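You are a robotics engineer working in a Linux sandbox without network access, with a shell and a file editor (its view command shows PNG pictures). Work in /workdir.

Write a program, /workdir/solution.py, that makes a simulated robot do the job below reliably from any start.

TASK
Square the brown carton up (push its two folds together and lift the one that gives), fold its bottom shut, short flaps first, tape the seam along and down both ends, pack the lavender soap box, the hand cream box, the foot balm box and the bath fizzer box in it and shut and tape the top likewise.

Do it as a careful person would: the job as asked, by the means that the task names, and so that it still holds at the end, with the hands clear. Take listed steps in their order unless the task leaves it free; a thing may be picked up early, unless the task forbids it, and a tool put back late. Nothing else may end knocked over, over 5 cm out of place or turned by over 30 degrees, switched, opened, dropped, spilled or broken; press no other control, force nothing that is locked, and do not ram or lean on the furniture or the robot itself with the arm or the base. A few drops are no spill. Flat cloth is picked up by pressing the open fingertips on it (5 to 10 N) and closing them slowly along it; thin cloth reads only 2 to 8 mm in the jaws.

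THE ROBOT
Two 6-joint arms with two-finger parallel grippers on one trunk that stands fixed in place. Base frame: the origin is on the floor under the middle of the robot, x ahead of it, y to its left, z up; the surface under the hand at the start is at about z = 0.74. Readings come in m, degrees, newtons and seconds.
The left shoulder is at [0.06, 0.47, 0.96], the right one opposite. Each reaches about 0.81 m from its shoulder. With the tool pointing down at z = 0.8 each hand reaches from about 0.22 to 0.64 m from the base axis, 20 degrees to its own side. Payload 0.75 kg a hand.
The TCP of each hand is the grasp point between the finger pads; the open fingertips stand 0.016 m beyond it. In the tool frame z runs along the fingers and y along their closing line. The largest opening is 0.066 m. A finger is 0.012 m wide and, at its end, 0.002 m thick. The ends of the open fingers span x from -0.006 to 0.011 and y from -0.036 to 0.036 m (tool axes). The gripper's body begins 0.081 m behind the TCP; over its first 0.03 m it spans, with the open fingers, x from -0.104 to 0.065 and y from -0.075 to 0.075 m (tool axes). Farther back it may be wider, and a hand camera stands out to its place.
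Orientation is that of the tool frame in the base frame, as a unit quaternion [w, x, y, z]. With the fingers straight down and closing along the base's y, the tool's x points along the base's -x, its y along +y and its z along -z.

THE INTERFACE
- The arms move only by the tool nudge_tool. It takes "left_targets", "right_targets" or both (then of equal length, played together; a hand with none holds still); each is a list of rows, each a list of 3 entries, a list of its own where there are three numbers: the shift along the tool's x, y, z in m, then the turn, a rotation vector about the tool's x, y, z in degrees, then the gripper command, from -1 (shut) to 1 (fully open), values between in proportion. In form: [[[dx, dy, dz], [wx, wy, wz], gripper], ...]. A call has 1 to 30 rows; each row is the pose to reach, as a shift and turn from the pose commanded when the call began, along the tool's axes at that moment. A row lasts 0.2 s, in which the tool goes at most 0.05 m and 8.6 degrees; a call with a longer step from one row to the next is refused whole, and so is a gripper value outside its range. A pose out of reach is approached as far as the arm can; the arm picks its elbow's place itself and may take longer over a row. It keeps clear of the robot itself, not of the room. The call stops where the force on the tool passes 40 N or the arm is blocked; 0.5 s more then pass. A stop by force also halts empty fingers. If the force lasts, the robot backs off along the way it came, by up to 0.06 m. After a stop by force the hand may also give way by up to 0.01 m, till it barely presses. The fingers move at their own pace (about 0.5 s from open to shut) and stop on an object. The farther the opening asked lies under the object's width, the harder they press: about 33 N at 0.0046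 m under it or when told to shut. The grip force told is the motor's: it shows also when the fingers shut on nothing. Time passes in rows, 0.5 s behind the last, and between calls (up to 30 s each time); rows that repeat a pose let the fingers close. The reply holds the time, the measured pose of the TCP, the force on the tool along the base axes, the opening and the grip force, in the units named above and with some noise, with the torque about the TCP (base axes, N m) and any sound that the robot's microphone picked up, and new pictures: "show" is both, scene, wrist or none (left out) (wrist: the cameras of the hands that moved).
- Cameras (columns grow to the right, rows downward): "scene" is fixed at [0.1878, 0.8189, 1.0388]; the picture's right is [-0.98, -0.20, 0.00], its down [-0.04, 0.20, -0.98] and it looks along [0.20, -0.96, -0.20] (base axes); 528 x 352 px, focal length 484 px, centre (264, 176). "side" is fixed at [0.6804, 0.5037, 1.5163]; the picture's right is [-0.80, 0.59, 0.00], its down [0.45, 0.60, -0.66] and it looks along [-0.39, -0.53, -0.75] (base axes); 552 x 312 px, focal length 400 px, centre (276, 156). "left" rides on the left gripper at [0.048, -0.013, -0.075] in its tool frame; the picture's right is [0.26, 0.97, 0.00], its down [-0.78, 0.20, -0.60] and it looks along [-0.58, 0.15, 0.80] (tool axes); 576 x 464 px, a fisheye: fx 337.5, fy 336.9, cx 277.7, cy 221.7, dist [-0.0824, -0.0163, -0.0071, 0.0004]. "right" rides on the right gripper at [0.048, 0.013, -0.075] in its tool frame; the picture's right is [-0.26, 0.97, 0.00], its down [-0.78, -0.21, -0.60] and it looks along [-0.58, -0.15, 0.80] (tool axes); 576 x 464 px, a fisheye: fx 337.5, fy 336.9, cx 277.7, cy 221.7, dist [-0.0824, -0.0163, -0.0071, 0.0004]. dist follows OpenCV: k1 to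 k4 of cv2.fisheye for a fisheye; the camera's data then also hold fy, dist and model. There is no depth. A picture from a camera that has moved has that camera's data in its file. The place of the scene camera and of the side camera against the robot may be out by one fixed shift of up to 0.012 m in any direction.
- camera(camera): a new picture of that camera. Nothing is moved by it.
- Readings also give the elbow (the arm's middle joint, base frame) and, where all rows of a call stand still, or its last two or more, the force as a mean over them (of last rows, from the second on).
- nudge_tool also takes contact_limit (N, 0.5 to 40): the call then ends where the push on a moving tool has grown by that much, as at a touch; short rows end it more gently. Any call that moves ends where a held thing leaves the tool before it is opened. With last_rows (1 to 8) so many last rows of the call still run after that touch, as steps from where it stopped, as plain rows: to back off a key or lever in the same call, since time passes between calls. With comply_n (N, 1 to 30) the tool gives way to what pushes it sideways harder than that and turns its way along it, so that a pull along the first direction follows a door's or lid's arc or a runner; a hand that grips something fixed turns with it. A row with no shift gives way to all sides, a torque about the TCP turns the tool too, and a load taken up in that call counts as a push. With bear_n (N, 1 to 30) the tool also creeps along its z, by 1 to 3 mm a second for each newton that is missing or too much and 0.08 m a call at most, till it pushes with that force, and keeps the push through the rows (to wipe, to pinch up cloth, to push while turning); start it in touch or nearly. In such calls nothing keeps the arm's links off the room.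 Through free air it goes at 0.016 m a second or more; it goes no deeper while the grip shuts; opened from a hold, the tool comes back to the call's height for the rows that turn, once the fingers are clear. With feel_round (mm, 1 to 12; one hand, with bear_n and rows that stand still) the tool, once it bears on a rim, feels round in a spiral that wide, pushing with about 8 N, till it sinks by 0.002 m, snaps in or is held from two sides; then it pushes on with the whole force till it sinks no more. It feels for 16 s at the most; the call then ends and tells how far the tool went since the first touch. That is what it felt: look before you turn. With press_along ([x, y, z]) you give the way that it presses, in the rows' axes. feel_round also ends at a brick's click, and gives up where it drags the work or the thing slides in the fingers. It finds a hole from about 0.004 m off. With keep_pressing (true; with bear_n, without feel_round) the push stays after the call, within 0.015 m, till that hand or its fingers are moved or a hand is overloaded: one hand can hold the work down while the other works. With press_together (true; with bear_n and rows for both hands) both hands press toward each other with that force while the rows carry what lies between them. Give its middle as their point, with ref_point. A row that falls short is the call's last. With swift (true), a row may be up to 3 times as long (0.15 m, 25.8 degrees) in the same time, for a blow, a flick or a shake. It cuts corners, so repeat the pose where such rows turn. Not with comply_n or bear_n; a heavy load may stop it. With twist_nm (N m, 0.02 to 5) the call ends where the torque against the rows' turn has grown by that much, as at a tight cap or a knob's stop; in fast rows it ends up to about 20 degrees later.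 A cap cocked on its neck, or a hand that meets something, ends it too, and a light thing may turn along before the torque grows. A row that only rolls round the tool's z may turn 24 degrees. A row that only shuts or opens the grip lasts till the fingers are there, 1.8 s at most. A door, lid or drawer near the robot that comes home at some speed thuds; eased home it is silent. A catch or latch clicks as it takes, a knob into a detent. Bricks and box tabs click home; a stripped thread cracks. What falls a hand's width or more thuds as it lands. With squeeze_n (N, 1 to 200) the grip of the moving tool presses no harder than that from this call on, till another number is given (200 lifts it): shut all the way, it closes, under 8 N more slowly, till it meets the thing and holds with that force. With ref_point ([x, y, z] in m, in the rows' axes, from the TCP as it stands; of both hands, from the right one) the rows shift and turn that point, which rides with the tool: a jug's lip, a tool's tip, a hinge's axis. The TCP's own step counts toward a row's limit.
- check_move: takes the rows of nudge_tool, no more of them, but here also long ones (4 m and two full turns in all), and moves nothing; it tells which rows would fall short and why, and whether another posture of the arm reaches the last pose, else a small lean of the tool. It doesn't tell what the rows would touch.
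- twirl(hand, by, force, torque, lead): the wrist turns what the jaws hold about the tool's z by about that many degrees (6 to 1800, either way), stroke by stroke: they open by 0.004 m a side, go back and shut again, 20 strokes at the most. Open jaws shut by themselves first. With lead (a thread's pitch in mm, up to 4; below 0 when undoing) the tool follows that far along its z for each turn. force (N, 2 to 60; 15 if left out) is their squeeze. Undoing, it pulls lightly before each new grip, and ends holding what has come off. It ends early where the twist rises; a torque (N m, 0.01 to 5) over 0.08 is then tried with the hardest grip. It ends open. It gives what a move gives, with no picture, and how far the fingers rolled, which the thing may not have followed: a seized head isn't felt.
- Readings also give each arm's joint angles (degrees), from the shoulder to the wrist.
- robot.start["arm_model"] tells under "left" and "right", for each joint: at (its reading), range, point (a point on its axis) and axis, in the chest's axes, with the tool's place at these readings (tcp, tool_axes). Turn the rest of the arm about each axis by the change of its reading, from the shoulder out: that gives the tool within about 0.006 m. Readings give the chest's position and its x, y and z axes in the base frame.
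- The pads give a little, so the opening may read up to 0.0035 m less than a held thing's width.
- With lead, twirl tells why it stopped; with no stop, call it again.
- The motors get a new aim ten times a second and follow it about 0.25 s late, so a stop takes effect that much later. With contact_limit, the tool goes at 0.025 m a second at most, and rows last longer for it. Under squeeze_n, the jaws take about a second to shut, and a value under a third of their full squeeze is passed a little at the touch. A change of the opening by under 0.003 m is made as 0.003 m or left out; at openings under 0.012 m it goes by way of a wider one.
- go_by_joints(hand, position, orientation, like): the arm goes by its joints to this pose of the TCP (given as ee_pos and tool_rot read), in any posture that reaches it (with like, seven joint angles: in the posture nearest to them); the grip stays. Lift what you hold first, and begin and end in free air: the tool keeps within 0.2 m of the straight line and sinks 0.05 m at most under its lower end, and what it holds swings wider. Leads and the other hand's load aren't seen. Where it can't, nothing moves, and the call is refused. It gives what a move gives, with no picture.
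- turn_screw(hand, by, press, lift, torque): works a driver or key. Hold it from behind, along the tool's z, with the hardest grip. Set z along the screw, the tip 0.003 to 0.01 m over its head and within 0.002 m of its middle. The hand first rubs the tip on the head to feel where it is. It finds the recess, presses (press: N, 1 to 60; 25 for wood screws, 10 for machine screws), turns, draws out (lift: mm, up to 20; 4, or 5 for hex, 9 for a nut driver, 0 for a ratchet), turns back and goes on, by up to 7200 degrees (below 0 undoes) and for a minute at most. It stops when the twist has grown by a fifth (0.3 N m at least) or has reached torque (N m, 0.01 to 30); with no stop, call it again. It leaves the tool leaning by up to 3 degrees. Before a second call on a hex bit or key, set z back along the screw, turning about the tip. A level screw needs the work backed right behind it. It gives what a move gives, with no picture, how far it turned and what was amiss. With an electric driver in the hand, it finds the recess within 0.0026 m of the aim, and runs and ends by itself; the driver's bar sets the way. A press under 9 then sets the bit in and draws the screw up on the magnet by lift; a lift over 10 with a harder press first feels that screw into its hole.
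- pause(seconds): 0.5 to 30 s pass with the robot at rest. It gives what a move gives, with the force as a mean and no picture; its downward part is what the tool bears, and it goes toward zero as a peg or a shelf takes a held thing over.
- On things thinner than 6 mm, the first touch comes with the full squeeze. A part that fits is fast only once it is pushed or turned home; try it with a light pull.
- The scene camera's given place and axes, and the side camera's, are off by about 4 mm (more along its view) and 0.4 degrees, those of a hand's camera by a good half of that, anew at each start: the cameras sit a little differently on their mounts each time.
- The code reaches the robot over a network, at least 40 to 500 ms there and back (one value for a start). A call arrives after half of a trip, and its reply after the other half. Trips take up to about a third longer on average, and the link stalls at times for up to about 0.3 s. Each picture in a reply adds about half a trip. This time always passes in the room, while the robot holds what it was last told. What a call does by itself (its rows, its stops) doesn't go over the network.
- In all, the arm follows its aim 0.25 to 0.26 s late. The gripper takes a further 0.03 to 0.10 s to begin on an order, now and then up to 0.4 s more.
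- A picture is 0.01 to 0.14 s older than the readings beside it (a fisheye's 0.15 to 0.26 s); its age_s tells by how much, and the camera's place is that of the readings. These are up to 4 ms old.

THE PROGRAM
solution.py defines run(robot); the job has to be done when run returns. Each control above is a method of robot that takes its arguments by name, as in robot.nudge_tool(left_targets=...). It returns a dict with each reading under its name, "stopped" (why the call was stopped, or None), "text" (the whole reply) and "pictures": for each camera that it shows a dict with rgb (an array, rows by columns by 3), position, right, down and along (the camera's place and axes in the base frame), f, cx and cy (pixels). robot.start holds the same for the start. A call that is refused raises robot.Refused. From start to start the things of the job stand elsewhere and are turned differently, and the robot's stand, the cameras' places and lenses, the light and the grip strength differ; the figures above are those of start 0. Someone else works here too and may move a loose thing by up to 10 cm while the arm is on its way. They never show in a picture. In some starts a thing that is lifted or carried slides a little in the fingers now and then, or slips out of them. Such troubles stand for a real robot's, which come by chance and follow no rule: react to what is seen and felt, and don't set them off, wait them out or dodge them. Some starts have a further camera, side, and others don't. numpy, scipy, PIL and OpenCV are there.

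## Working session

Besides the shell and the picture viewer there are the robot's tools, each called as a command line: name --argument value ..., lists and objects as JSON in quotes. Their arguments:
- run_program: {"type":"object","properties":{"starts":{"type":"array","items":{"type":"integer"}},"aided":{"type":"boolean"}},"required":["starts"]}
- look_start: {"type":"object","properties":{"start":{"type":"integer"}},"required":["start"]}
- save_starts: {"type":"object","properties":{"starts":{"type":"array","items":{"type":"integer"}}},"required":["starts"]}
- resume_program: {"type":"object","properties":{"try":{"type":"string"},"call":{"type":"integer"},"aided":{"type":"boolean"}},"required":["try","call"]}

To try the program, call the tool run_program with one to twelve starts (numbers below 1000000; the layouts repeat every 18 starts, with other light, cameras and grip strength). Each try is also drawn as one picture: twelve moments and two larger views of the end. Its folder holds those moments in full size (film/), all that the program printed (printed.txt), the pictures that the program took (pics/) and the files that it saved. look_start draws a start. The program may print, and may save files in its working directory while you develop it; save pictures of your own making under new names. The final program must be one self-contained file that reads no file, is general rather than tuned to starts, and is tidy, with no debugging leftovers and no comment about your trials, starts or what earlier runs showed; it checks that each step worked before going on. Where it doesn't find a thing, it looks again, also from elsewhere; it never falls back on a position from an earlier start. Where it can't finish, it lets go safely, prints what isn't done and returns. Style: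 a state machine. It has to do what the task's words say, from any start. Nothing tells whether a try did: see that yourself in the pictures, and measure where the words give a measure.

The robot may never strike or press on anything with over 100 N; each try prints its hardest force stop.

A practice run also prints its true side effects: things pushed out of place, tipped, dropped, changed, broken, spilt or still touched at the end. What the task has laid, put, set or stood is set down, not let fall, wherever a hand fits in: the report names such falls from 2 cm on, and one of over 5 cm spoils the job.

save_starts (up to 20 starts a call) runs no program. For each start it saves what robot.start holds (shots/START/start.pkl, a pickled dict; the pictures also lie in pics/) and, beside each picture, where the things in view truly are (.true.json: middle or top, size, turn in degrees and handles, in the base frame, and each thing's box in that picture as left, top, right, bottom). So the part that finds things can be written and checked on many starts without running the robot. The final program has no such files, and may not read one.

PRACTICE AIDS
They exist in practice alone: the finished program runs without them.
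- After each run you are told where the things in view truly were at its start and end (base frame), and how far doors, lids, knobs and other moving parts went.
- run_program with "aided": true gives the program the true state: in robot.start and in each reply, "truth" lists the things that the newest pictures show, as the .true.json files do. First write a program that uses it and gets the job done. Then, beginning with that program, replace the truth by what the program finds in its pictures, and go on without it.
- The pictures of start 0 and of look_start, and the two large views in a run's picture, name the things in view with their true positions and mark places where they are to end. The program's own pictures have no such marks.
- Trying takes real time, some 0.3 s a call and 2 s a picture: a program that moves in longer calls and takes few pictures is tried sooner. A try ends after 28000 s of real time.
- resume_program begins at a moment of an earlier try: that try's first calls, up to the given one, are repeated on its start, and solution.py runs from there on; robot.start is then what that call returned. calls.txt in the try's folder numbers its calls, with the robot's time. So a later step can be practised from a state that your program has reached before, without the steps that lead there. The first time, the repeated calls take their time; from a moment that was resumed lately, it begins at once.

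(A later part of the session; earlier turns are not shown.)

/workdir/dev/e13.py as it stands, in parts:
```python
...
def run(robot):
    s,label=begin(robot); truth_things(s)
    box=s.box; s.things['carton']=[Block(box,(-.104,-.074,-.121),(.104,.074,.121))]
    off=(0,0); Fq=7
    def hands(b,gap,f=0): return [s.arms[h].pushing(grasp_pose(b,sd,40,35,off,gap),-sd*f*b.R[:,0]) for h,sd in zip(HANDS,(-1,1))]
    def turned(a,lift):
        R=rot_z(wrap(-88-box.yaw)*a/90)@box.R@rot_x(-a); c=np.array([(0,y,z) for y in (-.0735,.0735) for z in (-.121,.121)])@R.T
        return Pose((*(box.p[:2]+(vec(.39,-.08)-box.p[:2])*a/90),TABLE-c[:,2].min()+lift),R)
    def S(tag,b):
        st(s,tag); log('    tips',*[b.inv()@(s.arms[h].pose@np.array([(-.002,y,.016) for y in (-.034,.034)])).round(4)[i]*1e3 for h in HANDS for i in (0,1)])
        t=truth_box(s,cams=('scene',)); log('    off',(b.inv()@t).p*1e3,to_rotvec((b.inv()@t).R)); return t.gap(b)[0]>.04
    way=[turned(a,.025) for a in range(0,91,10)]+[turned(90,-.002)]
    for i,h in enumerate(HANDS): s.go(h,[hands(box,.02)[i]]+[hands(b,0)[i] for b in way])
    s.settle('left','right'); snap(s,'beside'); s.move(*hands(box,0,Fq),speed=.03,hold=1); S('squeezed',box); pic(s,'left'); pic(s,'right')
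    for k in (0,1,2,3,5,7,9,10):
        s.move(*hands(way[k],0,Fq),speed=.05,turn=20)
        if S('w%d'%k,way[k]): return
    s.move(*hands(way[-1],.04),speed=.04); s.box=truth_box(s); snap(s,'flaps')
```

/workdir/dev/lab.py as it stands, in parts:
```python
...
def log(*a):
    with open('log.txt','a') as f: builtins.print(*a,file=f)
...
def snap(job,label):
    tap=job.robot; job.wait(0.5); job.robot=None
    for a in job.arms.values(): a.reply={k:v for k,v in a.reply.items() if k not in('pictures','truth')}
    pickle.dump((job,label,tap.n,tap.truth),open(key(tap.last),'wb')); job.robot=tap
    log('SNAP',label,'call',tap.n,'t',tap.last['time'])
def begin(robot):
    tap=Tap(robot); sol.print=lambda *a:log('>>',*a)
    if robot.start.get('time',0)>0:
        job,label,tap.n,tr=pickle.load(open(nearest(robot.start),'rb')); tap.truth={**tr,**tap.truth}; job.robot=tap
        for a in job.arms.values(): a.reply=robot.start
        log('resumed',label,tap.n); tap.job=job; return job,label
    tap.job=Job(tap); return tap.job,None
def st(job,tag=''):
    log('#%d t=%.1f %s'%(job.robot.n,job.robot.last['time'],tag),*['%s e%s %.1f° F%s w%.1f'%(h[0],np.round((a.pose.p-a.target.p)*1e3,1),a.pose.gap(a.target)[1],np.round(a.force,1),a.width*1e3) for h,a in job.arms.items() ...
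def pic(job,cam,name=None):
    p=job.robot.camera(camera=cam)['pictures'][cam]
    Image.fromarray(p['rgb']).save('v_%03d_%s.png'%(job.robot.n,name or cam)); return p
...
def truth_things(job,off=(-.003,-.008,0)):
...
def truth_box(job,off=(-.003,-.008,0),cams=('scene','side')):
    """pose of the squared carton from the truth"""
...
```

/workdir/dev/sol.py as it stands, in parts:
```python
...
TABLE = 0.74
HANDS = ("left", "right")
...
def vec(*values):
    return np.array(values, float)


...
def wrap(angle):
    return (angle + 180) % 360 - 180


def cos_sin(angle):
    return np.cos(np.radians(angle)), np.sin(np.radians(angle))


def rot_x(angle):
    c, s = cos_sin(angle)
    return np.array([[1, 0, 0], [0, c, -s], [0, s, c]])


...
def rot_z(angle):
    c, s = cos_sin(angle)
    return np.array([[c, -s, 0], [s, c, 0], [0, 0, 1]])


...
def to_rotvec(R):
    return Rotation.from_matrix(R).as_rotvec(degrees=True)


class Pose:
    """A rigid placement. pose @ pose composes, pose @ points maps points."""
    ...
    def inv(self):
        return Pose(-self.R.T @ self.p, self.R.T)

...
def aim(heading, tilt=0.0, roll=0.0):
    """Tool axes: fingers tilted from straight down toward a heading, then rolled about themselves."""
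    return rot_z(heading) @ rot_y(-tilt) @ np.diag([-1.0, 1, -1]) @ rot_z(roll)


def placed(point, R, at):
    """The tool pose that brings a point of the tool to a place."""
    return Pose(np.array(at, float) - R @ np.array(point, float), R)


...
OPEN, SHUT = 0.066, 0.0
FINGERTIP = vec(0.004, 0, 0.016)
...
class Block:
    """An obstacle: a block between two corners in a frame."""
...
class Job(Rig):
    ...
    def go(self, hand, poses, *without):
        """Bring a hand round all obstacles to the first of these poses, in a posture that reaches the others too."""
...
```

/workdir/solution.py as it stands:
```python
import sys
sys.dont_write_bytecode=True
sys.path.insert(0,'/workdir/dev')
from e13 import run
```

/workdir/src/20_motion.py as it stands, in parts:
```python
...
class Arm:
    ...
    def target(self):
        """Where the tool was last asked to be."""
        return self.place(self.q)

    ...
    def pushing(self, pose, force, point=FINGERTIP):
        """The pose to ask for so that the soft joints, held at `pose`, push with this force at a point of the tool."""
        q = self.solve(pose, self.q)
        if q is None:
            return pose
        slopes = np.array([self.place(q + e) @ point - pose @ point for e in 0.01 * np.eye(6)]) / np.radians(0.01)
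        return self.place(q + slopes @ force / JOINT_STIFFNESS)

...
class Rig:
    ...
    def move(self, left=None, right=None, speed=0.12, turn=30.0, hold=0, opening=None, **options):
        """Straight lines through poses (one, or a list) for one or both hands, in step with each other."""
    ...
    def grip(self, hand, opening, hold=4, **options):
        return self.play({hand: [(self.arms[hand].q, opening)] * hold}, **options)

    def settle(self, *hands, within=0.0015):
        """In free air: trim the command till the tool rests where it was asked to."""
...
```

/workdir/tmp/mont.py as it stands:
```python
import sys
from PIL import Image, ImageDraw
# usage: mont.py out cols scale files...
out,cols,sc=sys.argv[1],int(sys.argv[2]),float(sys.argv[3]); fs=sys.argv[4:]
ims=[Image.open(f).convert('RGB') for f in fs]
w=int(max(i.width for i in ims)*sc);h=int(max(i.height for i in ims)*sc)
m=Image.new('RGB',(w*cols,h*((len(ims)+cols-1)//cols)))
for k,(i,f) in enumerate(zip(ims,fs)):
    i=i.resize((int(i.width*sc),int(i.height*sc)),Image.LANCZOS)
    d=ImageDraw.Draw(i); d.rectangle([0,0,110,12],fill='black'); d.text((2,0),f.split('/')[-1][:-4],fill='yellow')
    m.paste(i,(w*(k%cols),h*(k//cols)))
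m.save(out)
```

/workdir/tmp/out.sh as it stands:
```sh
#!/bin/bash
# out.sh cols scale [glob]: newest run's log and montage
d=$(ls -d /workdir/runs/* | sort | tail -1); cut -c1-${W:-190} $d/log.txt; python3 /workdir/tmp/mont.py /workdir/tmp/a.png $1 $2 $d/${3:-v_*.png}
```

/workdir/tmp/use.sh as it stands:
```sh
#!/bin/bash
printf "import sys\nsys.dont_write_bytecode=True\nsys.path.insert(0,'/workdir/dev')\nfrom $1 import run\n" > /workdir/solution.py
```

```bash
cd /workdir && W=150 tmp/out.sh 4 0.7
```

```text
resumed turn 93
SNAP beside call 100 t 233.4
#101 t=236.2 squeezed l e[21.6 19.3  0. ] 3.3° F[-0.9  9.   2.1] w0.0 r e[  5.9 -13.5  -6.4] 2.5° F[ -5.5 -11.5   1.9] w66.0
    tips [-101.469   15.137  -29.072] [-101.722  -28.92    22.843] [103.231 -24.825  23.281] [103.351  18.832 -28.883]
   box#102 [ 0.451 -0.066  0.814] yaw -105.1 up [-0.011 -1.     0.   ] rms 1.0 bbf=0 btf=0 bw=91 fbf=0 ftf=0 lbf=0 ltf=0 lw=88 rbf=0 rtf=0 rw=88
    off [1.03  0.169 0.917] [ 0.058 -1.542  0.822]
#105 t=239.2 w0 l e[22.4 19.4 -4.9] 3.3° F[ 6.2  3.2 -3.9] w0.0 r e[  6.7 -13.4 -10. ] 2.8° F[ 0.9 -4.2 -6.3] w66.0
    tips [-101.879   20.214  -28.453] [-102.036  -23.742   23.491] [103.401 -21.145  24.07 ] [103.367  22.711 -27.931]
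   box#106 [ 0.452 -0.066  0.814] yaw -104.9 up [-0.01 -1.    0.  ] rms 1.0 bbf=0 btf=0 bw=91 fbf=0 ftf=0 lbf=0 ltf=0 lw=88 rbf=0 rtf=0 rw=88
    off [ 0.259 25.046  0.913] [ 0.083 -1.74   0.778]
#107 t=241.2 w1 l e[21.4 21.2 -7.4] 3.3° F[ 2.5  5.9 -3.9] w0.0 r e[ 4.4 -9.5 -9.8] 2.2° F[-1.3 -5.1 -4.4] w66.0
    tips [-104.714   22.133  -28.272] [-105.031  -21.633   23.768] [100.21  -20.406  21.412] [100.507  22.923 -31.026]
   box#108 [ 0.454 -0.066  0.814] yaw -103.1 up [-0.012 -1.    -0.001] rms 1.0 bbf=0 btf=0 bw=91 fbf=0 ftf=0 lbf=0 ltf=0 lw=88 rbf=0 rtf=0 rw=88
    off [-3.603 42.541 17.325] [ 9.993 -1.551  0.722]
```

View /workdir/tmp/a.png

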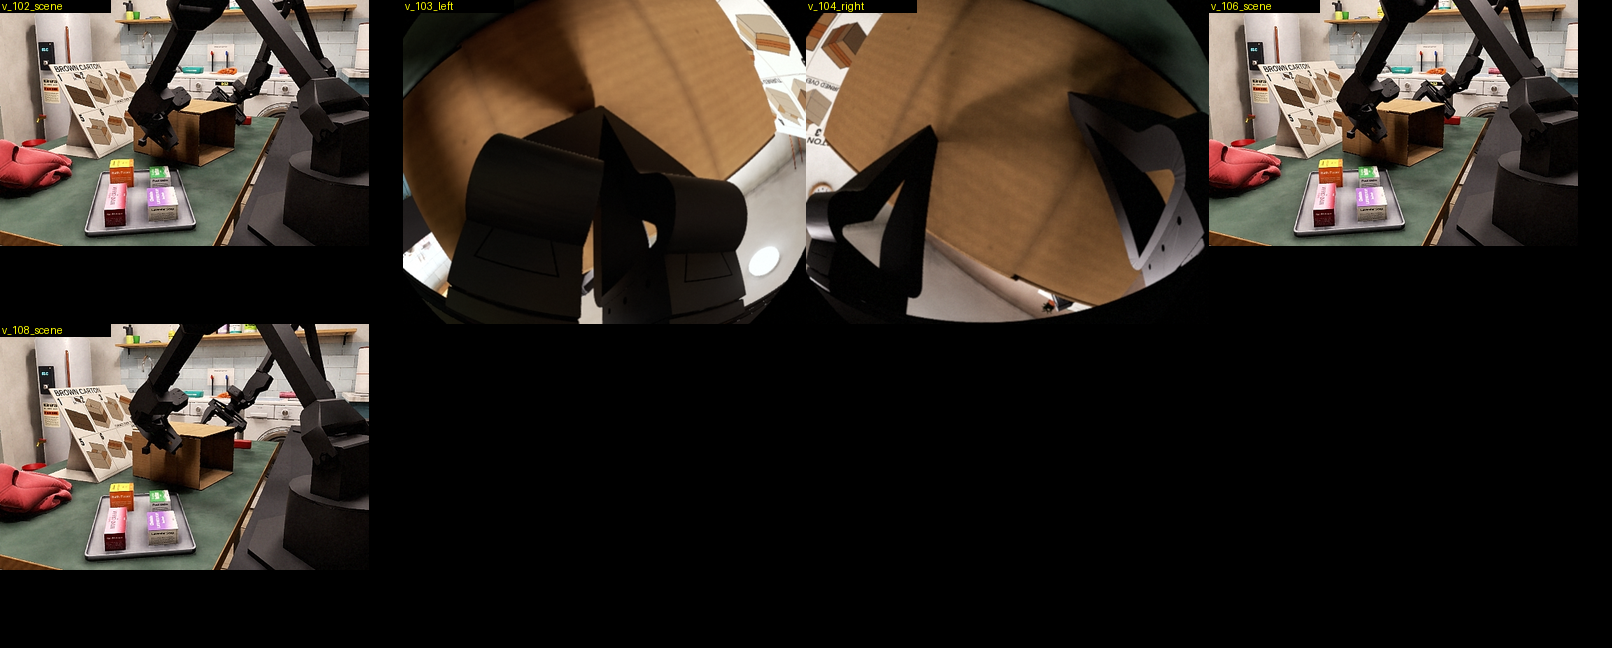

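```bash
cd /workdir && python3 - <<'E'
s=open('dev/e13.py').read()
a=s.index("    for i,h in enumerate(HANDS): s.go"); b=s.index("    s.move(*hands(way[-1],.04)")
new='''    s.grip('left',OPEN,3)
    for Fq in (10,14,19):
        s.move(*hands(box,0,Fq),speed=.04,hold=1); s.move(*hands(way[0],0,Fq),speed=.04,hold=1); S('up%d'%Fq,way[0])
        if s.robot.truth['brown carton left wall']['centre'][2]>.825: break
        s.move(*hands(box,0,Fq),speed=.04)
    else: return
    for k in (2,5,7,9,10):
        s.move(*hands(way[k],0,Fq),speed=.05,turn=20)
        if S('w%d'%k,way[k]): return
'''
s=s[:a]+new+s[b:]
open('dev/e13.py','w').write(s)
E
python3 dev/fake.py e13 233.4 && tmp/use.sh e13
```

```text
dry run ok, 16 s
```

resume_program --try "026_start1" --call 100 --aided true

```text
start 1: the program ran to its end; ended at 253 s after 13 calls; force stops 0; side effects: care carton is still touched; care carton right is still touched; care carton left bottom is still touched; picture: runs/027_start1/film.png
truly, at the start (base frame, m): brown carton middle [0.446, -0.038, 0.742], turned -105.0 degrees; lavender soap box middle [0.355, 0.338, 0.759], turned -62.0 degrees; brown carton inside top [0.403, -0.027, 0.813], turned -105.0 degrees; hand cream box middle [0.432, 0.373, 0.761], turned -62.0 degrees; foot balm box middle [0.416, 0.214, 0.758], turned -62.0 degrees; bath fizzer box middle [0.494, 0.247, 0.769], turned -62.0 degrees; brown carton left bottom flap middle [0.374, 0.012, 0.748], turned to 0.0 degrees (shut 90.0, open 0.0); brown carton front bottom flap middle [0.362, -0.016, 0.742], turned to 0.0 degrees (shut 90.0, open 0.0); brown carton left wall middle [0.454, -0.009, 0.748], turned to 2.0 degrees (shut 90.0, open 0.0); brown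 carton back bottom flap middle [0.327, -0.152, 0.751], turned to 0.0 degrees (shut 90.0, open 0.0); brown carton back wall middle [0.41, -0.174, 0.751], turned to 178.0 degrees (shut 90.0, open 0.0); brown carton right bottom flap middle [0.323, -0.182, 0.744], turned to -0.0 degrees (shut 90.0, open 0.0); brown carton left top flap middle [0.533, -0.03, 0.748], turned to 0.0 degrees (shut 90.0, open 0.0); brown carton front top flap middle [0.529, -0.06, 0.742], turned to 0.0 degrees (shut 90.0, open 0.0); brown carton right wall middle [0.402, -0.203, 0.744], turned to 2.0 degrees (shut 90.0, open 0.0); brown carton back top flap middle [0.494, -0.196, 0.751], turned to 0.0 degrees (shut 90.0, open 0.0)
truly, at the end (base frame, m): brown carton middle [0.475, -0.05, 0.799], turned -91.0 degrees; lavender soap box middle [0.355, 0.338, 0.759], turned -62.0 degrees; brown carton inside top [0.43, -0.009, 0.857], turned -91.0 degrees; hand cream box middle [0.432, 0.373, 0.761], turned -62.0 degrees; foot balm box middle [0.416, 0.214, 0.758], turned -62.0 degrees; bath fizzer box middle [0.494, 0.247, 0.769], turned -62.0 degrees; brown carton left bottom flap middle [0.393, 0.0, 0.804], turned to 1.9 degrees (shut 90.0, open 0.0); brown carton left wall middle [0.475, 0.001, 0.806], turned to 26.1 degrees (shut 90.0, open 0.0); brown carton front bottom flap middle [0.389, -0.05, 0.798], turned to -0.3 degrees (shut 90.0, open 0.0); brown carton right bottom flap middle [0.39, -0.166, 0.916], turned to -0.0 degrees (shut 90.0, open 0.0); brown carton back bottom flap middle [0.386, -0.116, 0.923], turned to 0.0 degrees (shut 90.0, open 0.0); brown carton right wall middle [0.473, -0.167, 0.918], turned to 26.1 degrees (shut 90.0, open 0.0); brown carton back wall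 middle [0.473, -0.116, 0.925], turned to 153.9 degrees (shut 90.0, open 0.0); brown carton left top flap middle [0.558, 0.001, 0.808], turned to -0.0 degrees (shut 90.0, open 0.0); brown carton front top flap middle [0.562, -0.05, 0.801], turned to 0.3 degrees (shut 90.0, open 0.0); brown carton right top flap middle [0.555, -0.167, 0.92], turned to -0.0 degrees (shut 90.0, open 0.0)
truly, parts that move: brown carton left bottom flap turns from 90 (shut) to 0 (open) degrees: 0 at the start, 0 to 1.9 on the way, 1.9 at the end; brown carton front bottom flap turns from 90 (shut) to 0 (open) degrees: 0 at the start, -0.3 to 0.5 on the way, -0.3 at the end; brown carton left wall turns from 90 (shut) to 0 (open) degrees: 2 at the start, 2 to 90.7 on the way, 26.1 at the end; brown carton back bottom flap turns from 90 (shut) to 0 (open) degrees: 0 at the start, 0 to 0 on the way, 0 at the end; brown carton back wall turns from 90 (shut) to 0 (open) degrees: 178 at the start, 89.3 to 178 on the way, 153.9 at the end; brown carton right bottom flap turns from 90 (shut) to 0 (open) degrees: -0 at the start, -0 to -0 on the way, -0 at the end; brown carton left top flap turns from 90 (shut) to 0 (open) degrees: 0 at the start, 0 to 0 on the way, -0 at the end; brown carton front top flap turns from 90 (shut) to 0 (open) degrees: 0 at the start, 0 to 0.3 on the way, 0.3 at the end
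```

```bash
cd /workdir && W=130 tmp/out.sh 4 0.7
```

```text
resumed beside 100
#103 t=239.6 up10 l e[ 1.7  0.7 -4.4] 0.6° F[ 4.  -2.4 -4.7] w65.8 r e[ 2.7 -2.6 -5.8] 0.8° F[ 2.7  1.  -5.7] w66.0
    tips [-68.149  18.453 -50.832] [-65.021 -25.592   0.946] [ 88.501 -28.383  12.19 ] [ 89.75   15.977 -39.218]
   box#104 [ 0.467 -0.074  0.86 ] yaw -93.7 up [ 0.29  -0.957  0.014] rms 17.4 bbf=0 bw=135 fbf=0 ftf=0 lbf=0 ltf=0 lw=44 rbf=0 rt
    off [  4.373 -21.258  18.21 ] [  2.82  -12.924 -16.487]
#107 t=245.0 up14 l e[ 3.1  1.3 -3.5] 0.6° F[ 4.6 -3.6 -3.7] w65.6 r e[ 0.1 -1.5 -6.4] 0.9° F[ 2.7  1.3 -5.2] w66.0
    tips [-55.064  15.807 -59.659] [-50.614 -28.234  -8.112] [ 81.367 -31.298   3.266] [ 83.859  13.566 -47.769]
   box#108 [ 0.474 -0.088  0.876] yaw -94.2 up [ 0.417 -0.908 -0.045] rms 19.8 bbf=0 btf=0 bw=142 fbf=0 lbf=0 ltf=0 lw=38 rbf=0 rt
    off [ 15.143 -37.459  28.317] [ -0.021 -11.582 -24.667]
#111 t=250.6 up19 l e[ 2.9  1.3 -2.3] 0.7° F[ 4.6 -4.3 -4.1] w65.6 r e[ 1.1 -1.9 -6.9] 1.1° F[ 4.1  3.1 -6.2] w66.0
    tips [-38.16   12.779 -72.877] [-31.545 -31.654 -21.936] [ 73.233 -35.218  -3.349] [ 76.653  10.048 -54.002]
   box#112 [ 0.468 -0.079  0.875] yaw -88.2 up [ 0.42  -0.907  0.028] rms 23.5 bbf=0 bw=151 fbf=0 ftf=0 lbf=1 ltf=0 lw=28 rbf=0 rt
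    off [  8.4   -36.171  20.017] [  5.8   -18.512 -24.19 ]
```

```bash
cd /workdir
cat > dev/e14.py <<'E'
from lab import *
def pinch_pose(box,a,depth=0.0,x=0.):
    c,sn=cos_sin(a); z=vec(-sn,0,c); xx=vec(c,0,sn)
    return box@Pose((x,-.0717,-.111+depth),np.array([xx,np.cross(z,xx),z]).T)
def run(robot):
    s,label=begin(robot); truth_things(s)
    box=s.box; s.things['carton']=[Block(box,(-.104,-.074,-.121),(.104,.074,.121))]
    s.grip('left',OPEN,1)
    T=lambda d,z,f=0:s.right.pushing(placed(FINGERTIP,aim(box.yaw+90,0,0),box@vec(0.02,-.0735-z,d)),vec(0,0,-f))
    s.go('right',T(0,.03)); s.settle('right'); s.move(right=T(0,0,7),speed=.03); st(s,'on top')
    s.move(right=T(.03,0,7),speed=.03); st(s,'dragged'); s.move(right=T(.03,.05)); box=truth_box(s)
    s.things['carton']=[Block(box,(-.104,-.074,-.121),(.104,.074,.121))]
    hold=box.inv()@pinch_pose(box,32)
    def turned(a,lift):
        R=rot_z(wrap(-90-box.yaw)*a/90)@box.R@rot_x(-a); c=np.array([(0,y,z) for y in (-.0735,.0735) for z in (-.121,.121)])@R.T
        return Pose((*(box.p[:2]+(vec(.38,-.10)-box.p[:2])*a/90),TABLE-c[:,2].min()+lift),R)
    way=[turned(a,.015) for a in range(10,91,10)]+[turned(90,-.002)]
    s.grip('right',.04,1)
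    s.go('right',[box@hold@Pose((0,0,-.05)),box@hold]+[b@hold for b in way]); s.settle('right'); log(s.right.q)
    s.move(right=box@hold,speed=.05); s.settle('right'); pic(s,'right'); s.grip('right',SHUT,4); st(s,'pinched')
    for part in (way[:3],way[3:6],way[6:9],way[9:]):
        s.move(right=[b@hold for b in part],speed=.08,turn=25); st(s); t=truth_box(s,cams=('scene',)); b=part[-1]
        log('    off',(b.inv()@t).p*1e3,to_rotvec((b.inv()@t).R),s.right.q)
    s.grip('right',.04,3); s.move(right=s.right.target@Pose((0,0,-.06)),speed=.06); s.box=truth_box(s); snap(s,'flaps')
E
python3 dev/fake.py e14 212.9 && tmp/use.sh e14; grep "^\[\|off" /tmp/fake/log.txt
```

```text
Traceback (most recent call last):
  File "/workdir/dev/fake.py", line 52, in <module>
    f=Fake(sys.argv[2]); t0=f.r['time']; m.run(f); print('dry run ok, %.0f s'%(f.r['time']-t0))
                                         ~~~~~^^^
  File "/workdir/dev/e14.py", line 11, in run
    s.move(right=T(.03,0,7),speed=.03); st(s,'dragged'); s.move(right=T(.03,.05)); box=truth_box(s)
                                                         ~~~~~~^^^^^^^^^^^^^^^^^^
  File "/workdir/dev/sol.py", line 319, in move
    raise Trouble(f"the {hand} hand cannot reach {np.round(goal[hand].p, 3)}")
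sol.Trouble: the right hand cannot reach [ 0.478 -0.094  0.953]
```

```bash
cd /workdir && ls -la . src dev tmp && wc -l src/*.py dev/*.py
```

```text
.:
total 48
drwxr-xr-x 10 agent agent 4096 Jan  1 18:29 .
drwxr-xr-x 22 root  root  4096 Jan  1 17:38 ..
drwxr-xr-x  2 agent agent 4096 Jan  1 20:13 dev
drwxr-xr-x  2 agent agent 4096 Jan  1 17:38 pics
drwxr-xr-x 29 agent agent 4096 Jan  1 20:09 runs
drwxr-xr-x 20 agent agent 4096 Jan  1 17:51 shots
drwxr-xr-x  2 agent agent 4096 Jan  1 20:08 snaps
-rw-r--r--  1 agent agent   94 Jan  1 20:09 solution.py
drwxr-xr-x  2 agent agent 4096 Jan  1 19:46 src
drwxr-xr-x  3 agent agent 4096 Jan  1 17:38 start0
drwxr-xr-x  2 agent agent 4096 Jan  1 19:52 tmp

dev:
total 136
drwxr-xr-x  2 agent agent  4096 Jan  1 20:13 .
drwxr-xr-x 10 agent agent  4096 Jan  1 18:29 ..
-rw-r--r--  1 agent agent  1212 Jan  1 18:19 e1.py
-rw-r--r--  1 agent agent  3081 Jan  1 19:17 e10.py
-rw-r--r--  1 agent agent  1637 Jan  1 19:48 e11.py
-rw-r--r--  1 agent agent  3737 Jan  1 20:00 e12.py
-rw-r--r--  1 agent agent  1455 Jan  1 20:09 e13.py
-rw-r--r--  1 agent agent  1703 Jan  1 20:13 e14.py
-rw-r--r--  1 agent agent  2041 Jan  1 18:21 e2.py
-rw-r--r--  1 agent agent   260 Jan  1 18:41 e3.py
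-rw-r--r--  1 agent agent  1220 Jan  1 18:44 e4.py
-rw-r--r--  1 agent agent  1397 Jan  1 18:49 e5.py
-rw-r--r--  1 agent agent   557 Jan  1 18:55 e6.py
-rw-r--r--  1 agent agent  1486 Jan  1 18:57 e7.py
-rw-r--r--  1 agent agent  1056 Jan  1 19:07 e8.py
-rw-r--r--  1 agent agent   985 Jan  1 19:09 e9.py
-rw-r--r--  1 agent agent  2920 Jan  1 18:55 fake.py
-rw-r--r--  1 agent agent  1999 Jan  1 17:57 kin.py
-rw-r--r--  1 agent agent  6155 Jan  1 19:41 lab.py
-rw-r--r--  1 agent agent  2070 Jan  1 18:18 pnp.py
-rw-r--r--  1 agent agent  5658 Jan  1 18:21 rig.py
-rw-r--r--  1 agent agent 37286 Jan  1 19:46 sol.py
-rw-r--r--  1 agent agent  1910 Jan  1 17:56 vis.py

src:
total 60
drwxr-xr-x  2 agent agent 4096 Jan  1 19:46 .
drwxr-xr-x 10 agent agent 4096 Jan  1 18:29 ..
-rw-r--r--  1 agent agent 5169 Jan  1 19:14 10_geometry.py
-rw-r--r--  1 agent agent 9290 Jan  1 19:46 20_motion.py
-rw-r--r--  1 agent agent 5698 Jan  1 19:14 25_space.py
-rw-r--r--  1 agent agent 4498 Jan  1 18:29 30_camera.py
-rw-r--r--  1 agent agent 6154 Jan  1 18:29 40_flat.py
-rw-r--r--  1 agent agent 3824 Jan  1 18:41 50_views.py
-rw-r--r--  1 agent agent 2653 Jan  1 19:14 80_job.py

tmp:
total 136164
drwxr-xr-x  2 agent agent     4096 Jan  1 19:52 .
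drwxr-xr-x 10 agent agent     4096 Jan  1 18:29 ..
-rw-r--r--  1 agent agent 35610611 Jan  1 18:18 004_start10.pkl
-rw-r--r--  1 agent agent 35607475 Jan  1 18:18 004_start15.pkl
-rw-r--r--  1 agent agent 42137892 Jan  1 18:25 006_start1.pkl
-rw-r--r--  1 agent agent   499135 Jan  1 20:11 a.png
-rw-r--r--  1 agent agent  1487666 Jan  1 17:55 b.png
-rwxr-xr-x  1 agent agent       51 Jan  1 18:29 build.sh
-rw-r--r--  1 agent agent     1223 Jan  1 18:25 c1.py
-rw-r--r--  1 agent agent     2224 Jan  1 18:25 c2.py
-rw-r--r--  1 agent agent     2343 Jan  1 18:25 c3.py
-rw-r--r--  1 agent agent     1403 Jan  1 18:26 c4.py
-rw-r--r--  1 agent agent      772 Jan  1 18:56 g1.py
-rw-r--r--  1 agent agent     1039 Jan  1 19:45 k1.py
-rw-r--r--  1 agent agent      635 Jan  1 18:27 kp.py
-rw-r--r--  1 agent agent     1854 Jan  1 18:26 lag.py
-rw-r--r--  1 agent agent  3317563 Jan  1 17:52 m_left0.png
-rw-r--r--  1 agent agent  3402594 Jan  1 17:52 m_left1.png
-rw-r--r--  1 agent agent  3297444 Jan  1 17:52 m_right0.png
-rw-r--r--  1 agent agent  3379637 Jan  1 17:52 m_right1.png
-rw-r--r--  1 agent agent  2722110 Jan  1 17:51 m_scene0.png
-rw-r--r--  1 agent agent  2662413 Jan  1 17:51 m_scene1.png
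-rw-r--r--  1 agent agent  2566435 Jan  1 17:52 m_side0.png
-rw-r--r--  1 agent agent  2632656 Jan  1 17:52 m_side1.png
-rw-r--r--  1 agent agent      609 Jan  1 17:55 mont.py
-rwxr-xr-x  1 agent agent      215 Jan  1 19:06 out.sh
-rw-r--r--  1 agent agent      780 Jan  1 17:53 summ.py
-rw-r--r--  1 agent agent      949 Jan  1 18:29 t1.py
-rw-r--r--  1 agent agent      826 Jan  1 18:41 t2.py
-rw-r--r--  1 agent agent     1163 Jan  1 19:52 t3.py
-rwxr-xr-x  1 agent agent      142 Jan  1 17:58 use.sh
   155 src/10_geometry.py
   203 src/20_motion.py
   120 src/25_space.py
    93 src/30_camera.py
   118 src/40_flat.py
    75 src/50_views.py
    59 src/80_job.py
    24 dev/e1.py
    46 dev/e10.py
    29 dev/e11.py
    53 dev/e12.py
    24 dev/e13.py
    24 dev/e14.py
    31 dev/e2.py
     7 dev/e3.py
    24 dev/e4.py
    25 dev/e5.py
    12 dev/e6.py
    22 dev/e7.py
    17 dev/e8.py
    19 dev/e9.py
    52 dev/fake.py
    35 dev/kin.py
   105 dev/lab.py
    35 dev/pnp.py
    98 dev/rig.py
   823 dev/sol.py
    36 dev/vis.py
  2364 total
```

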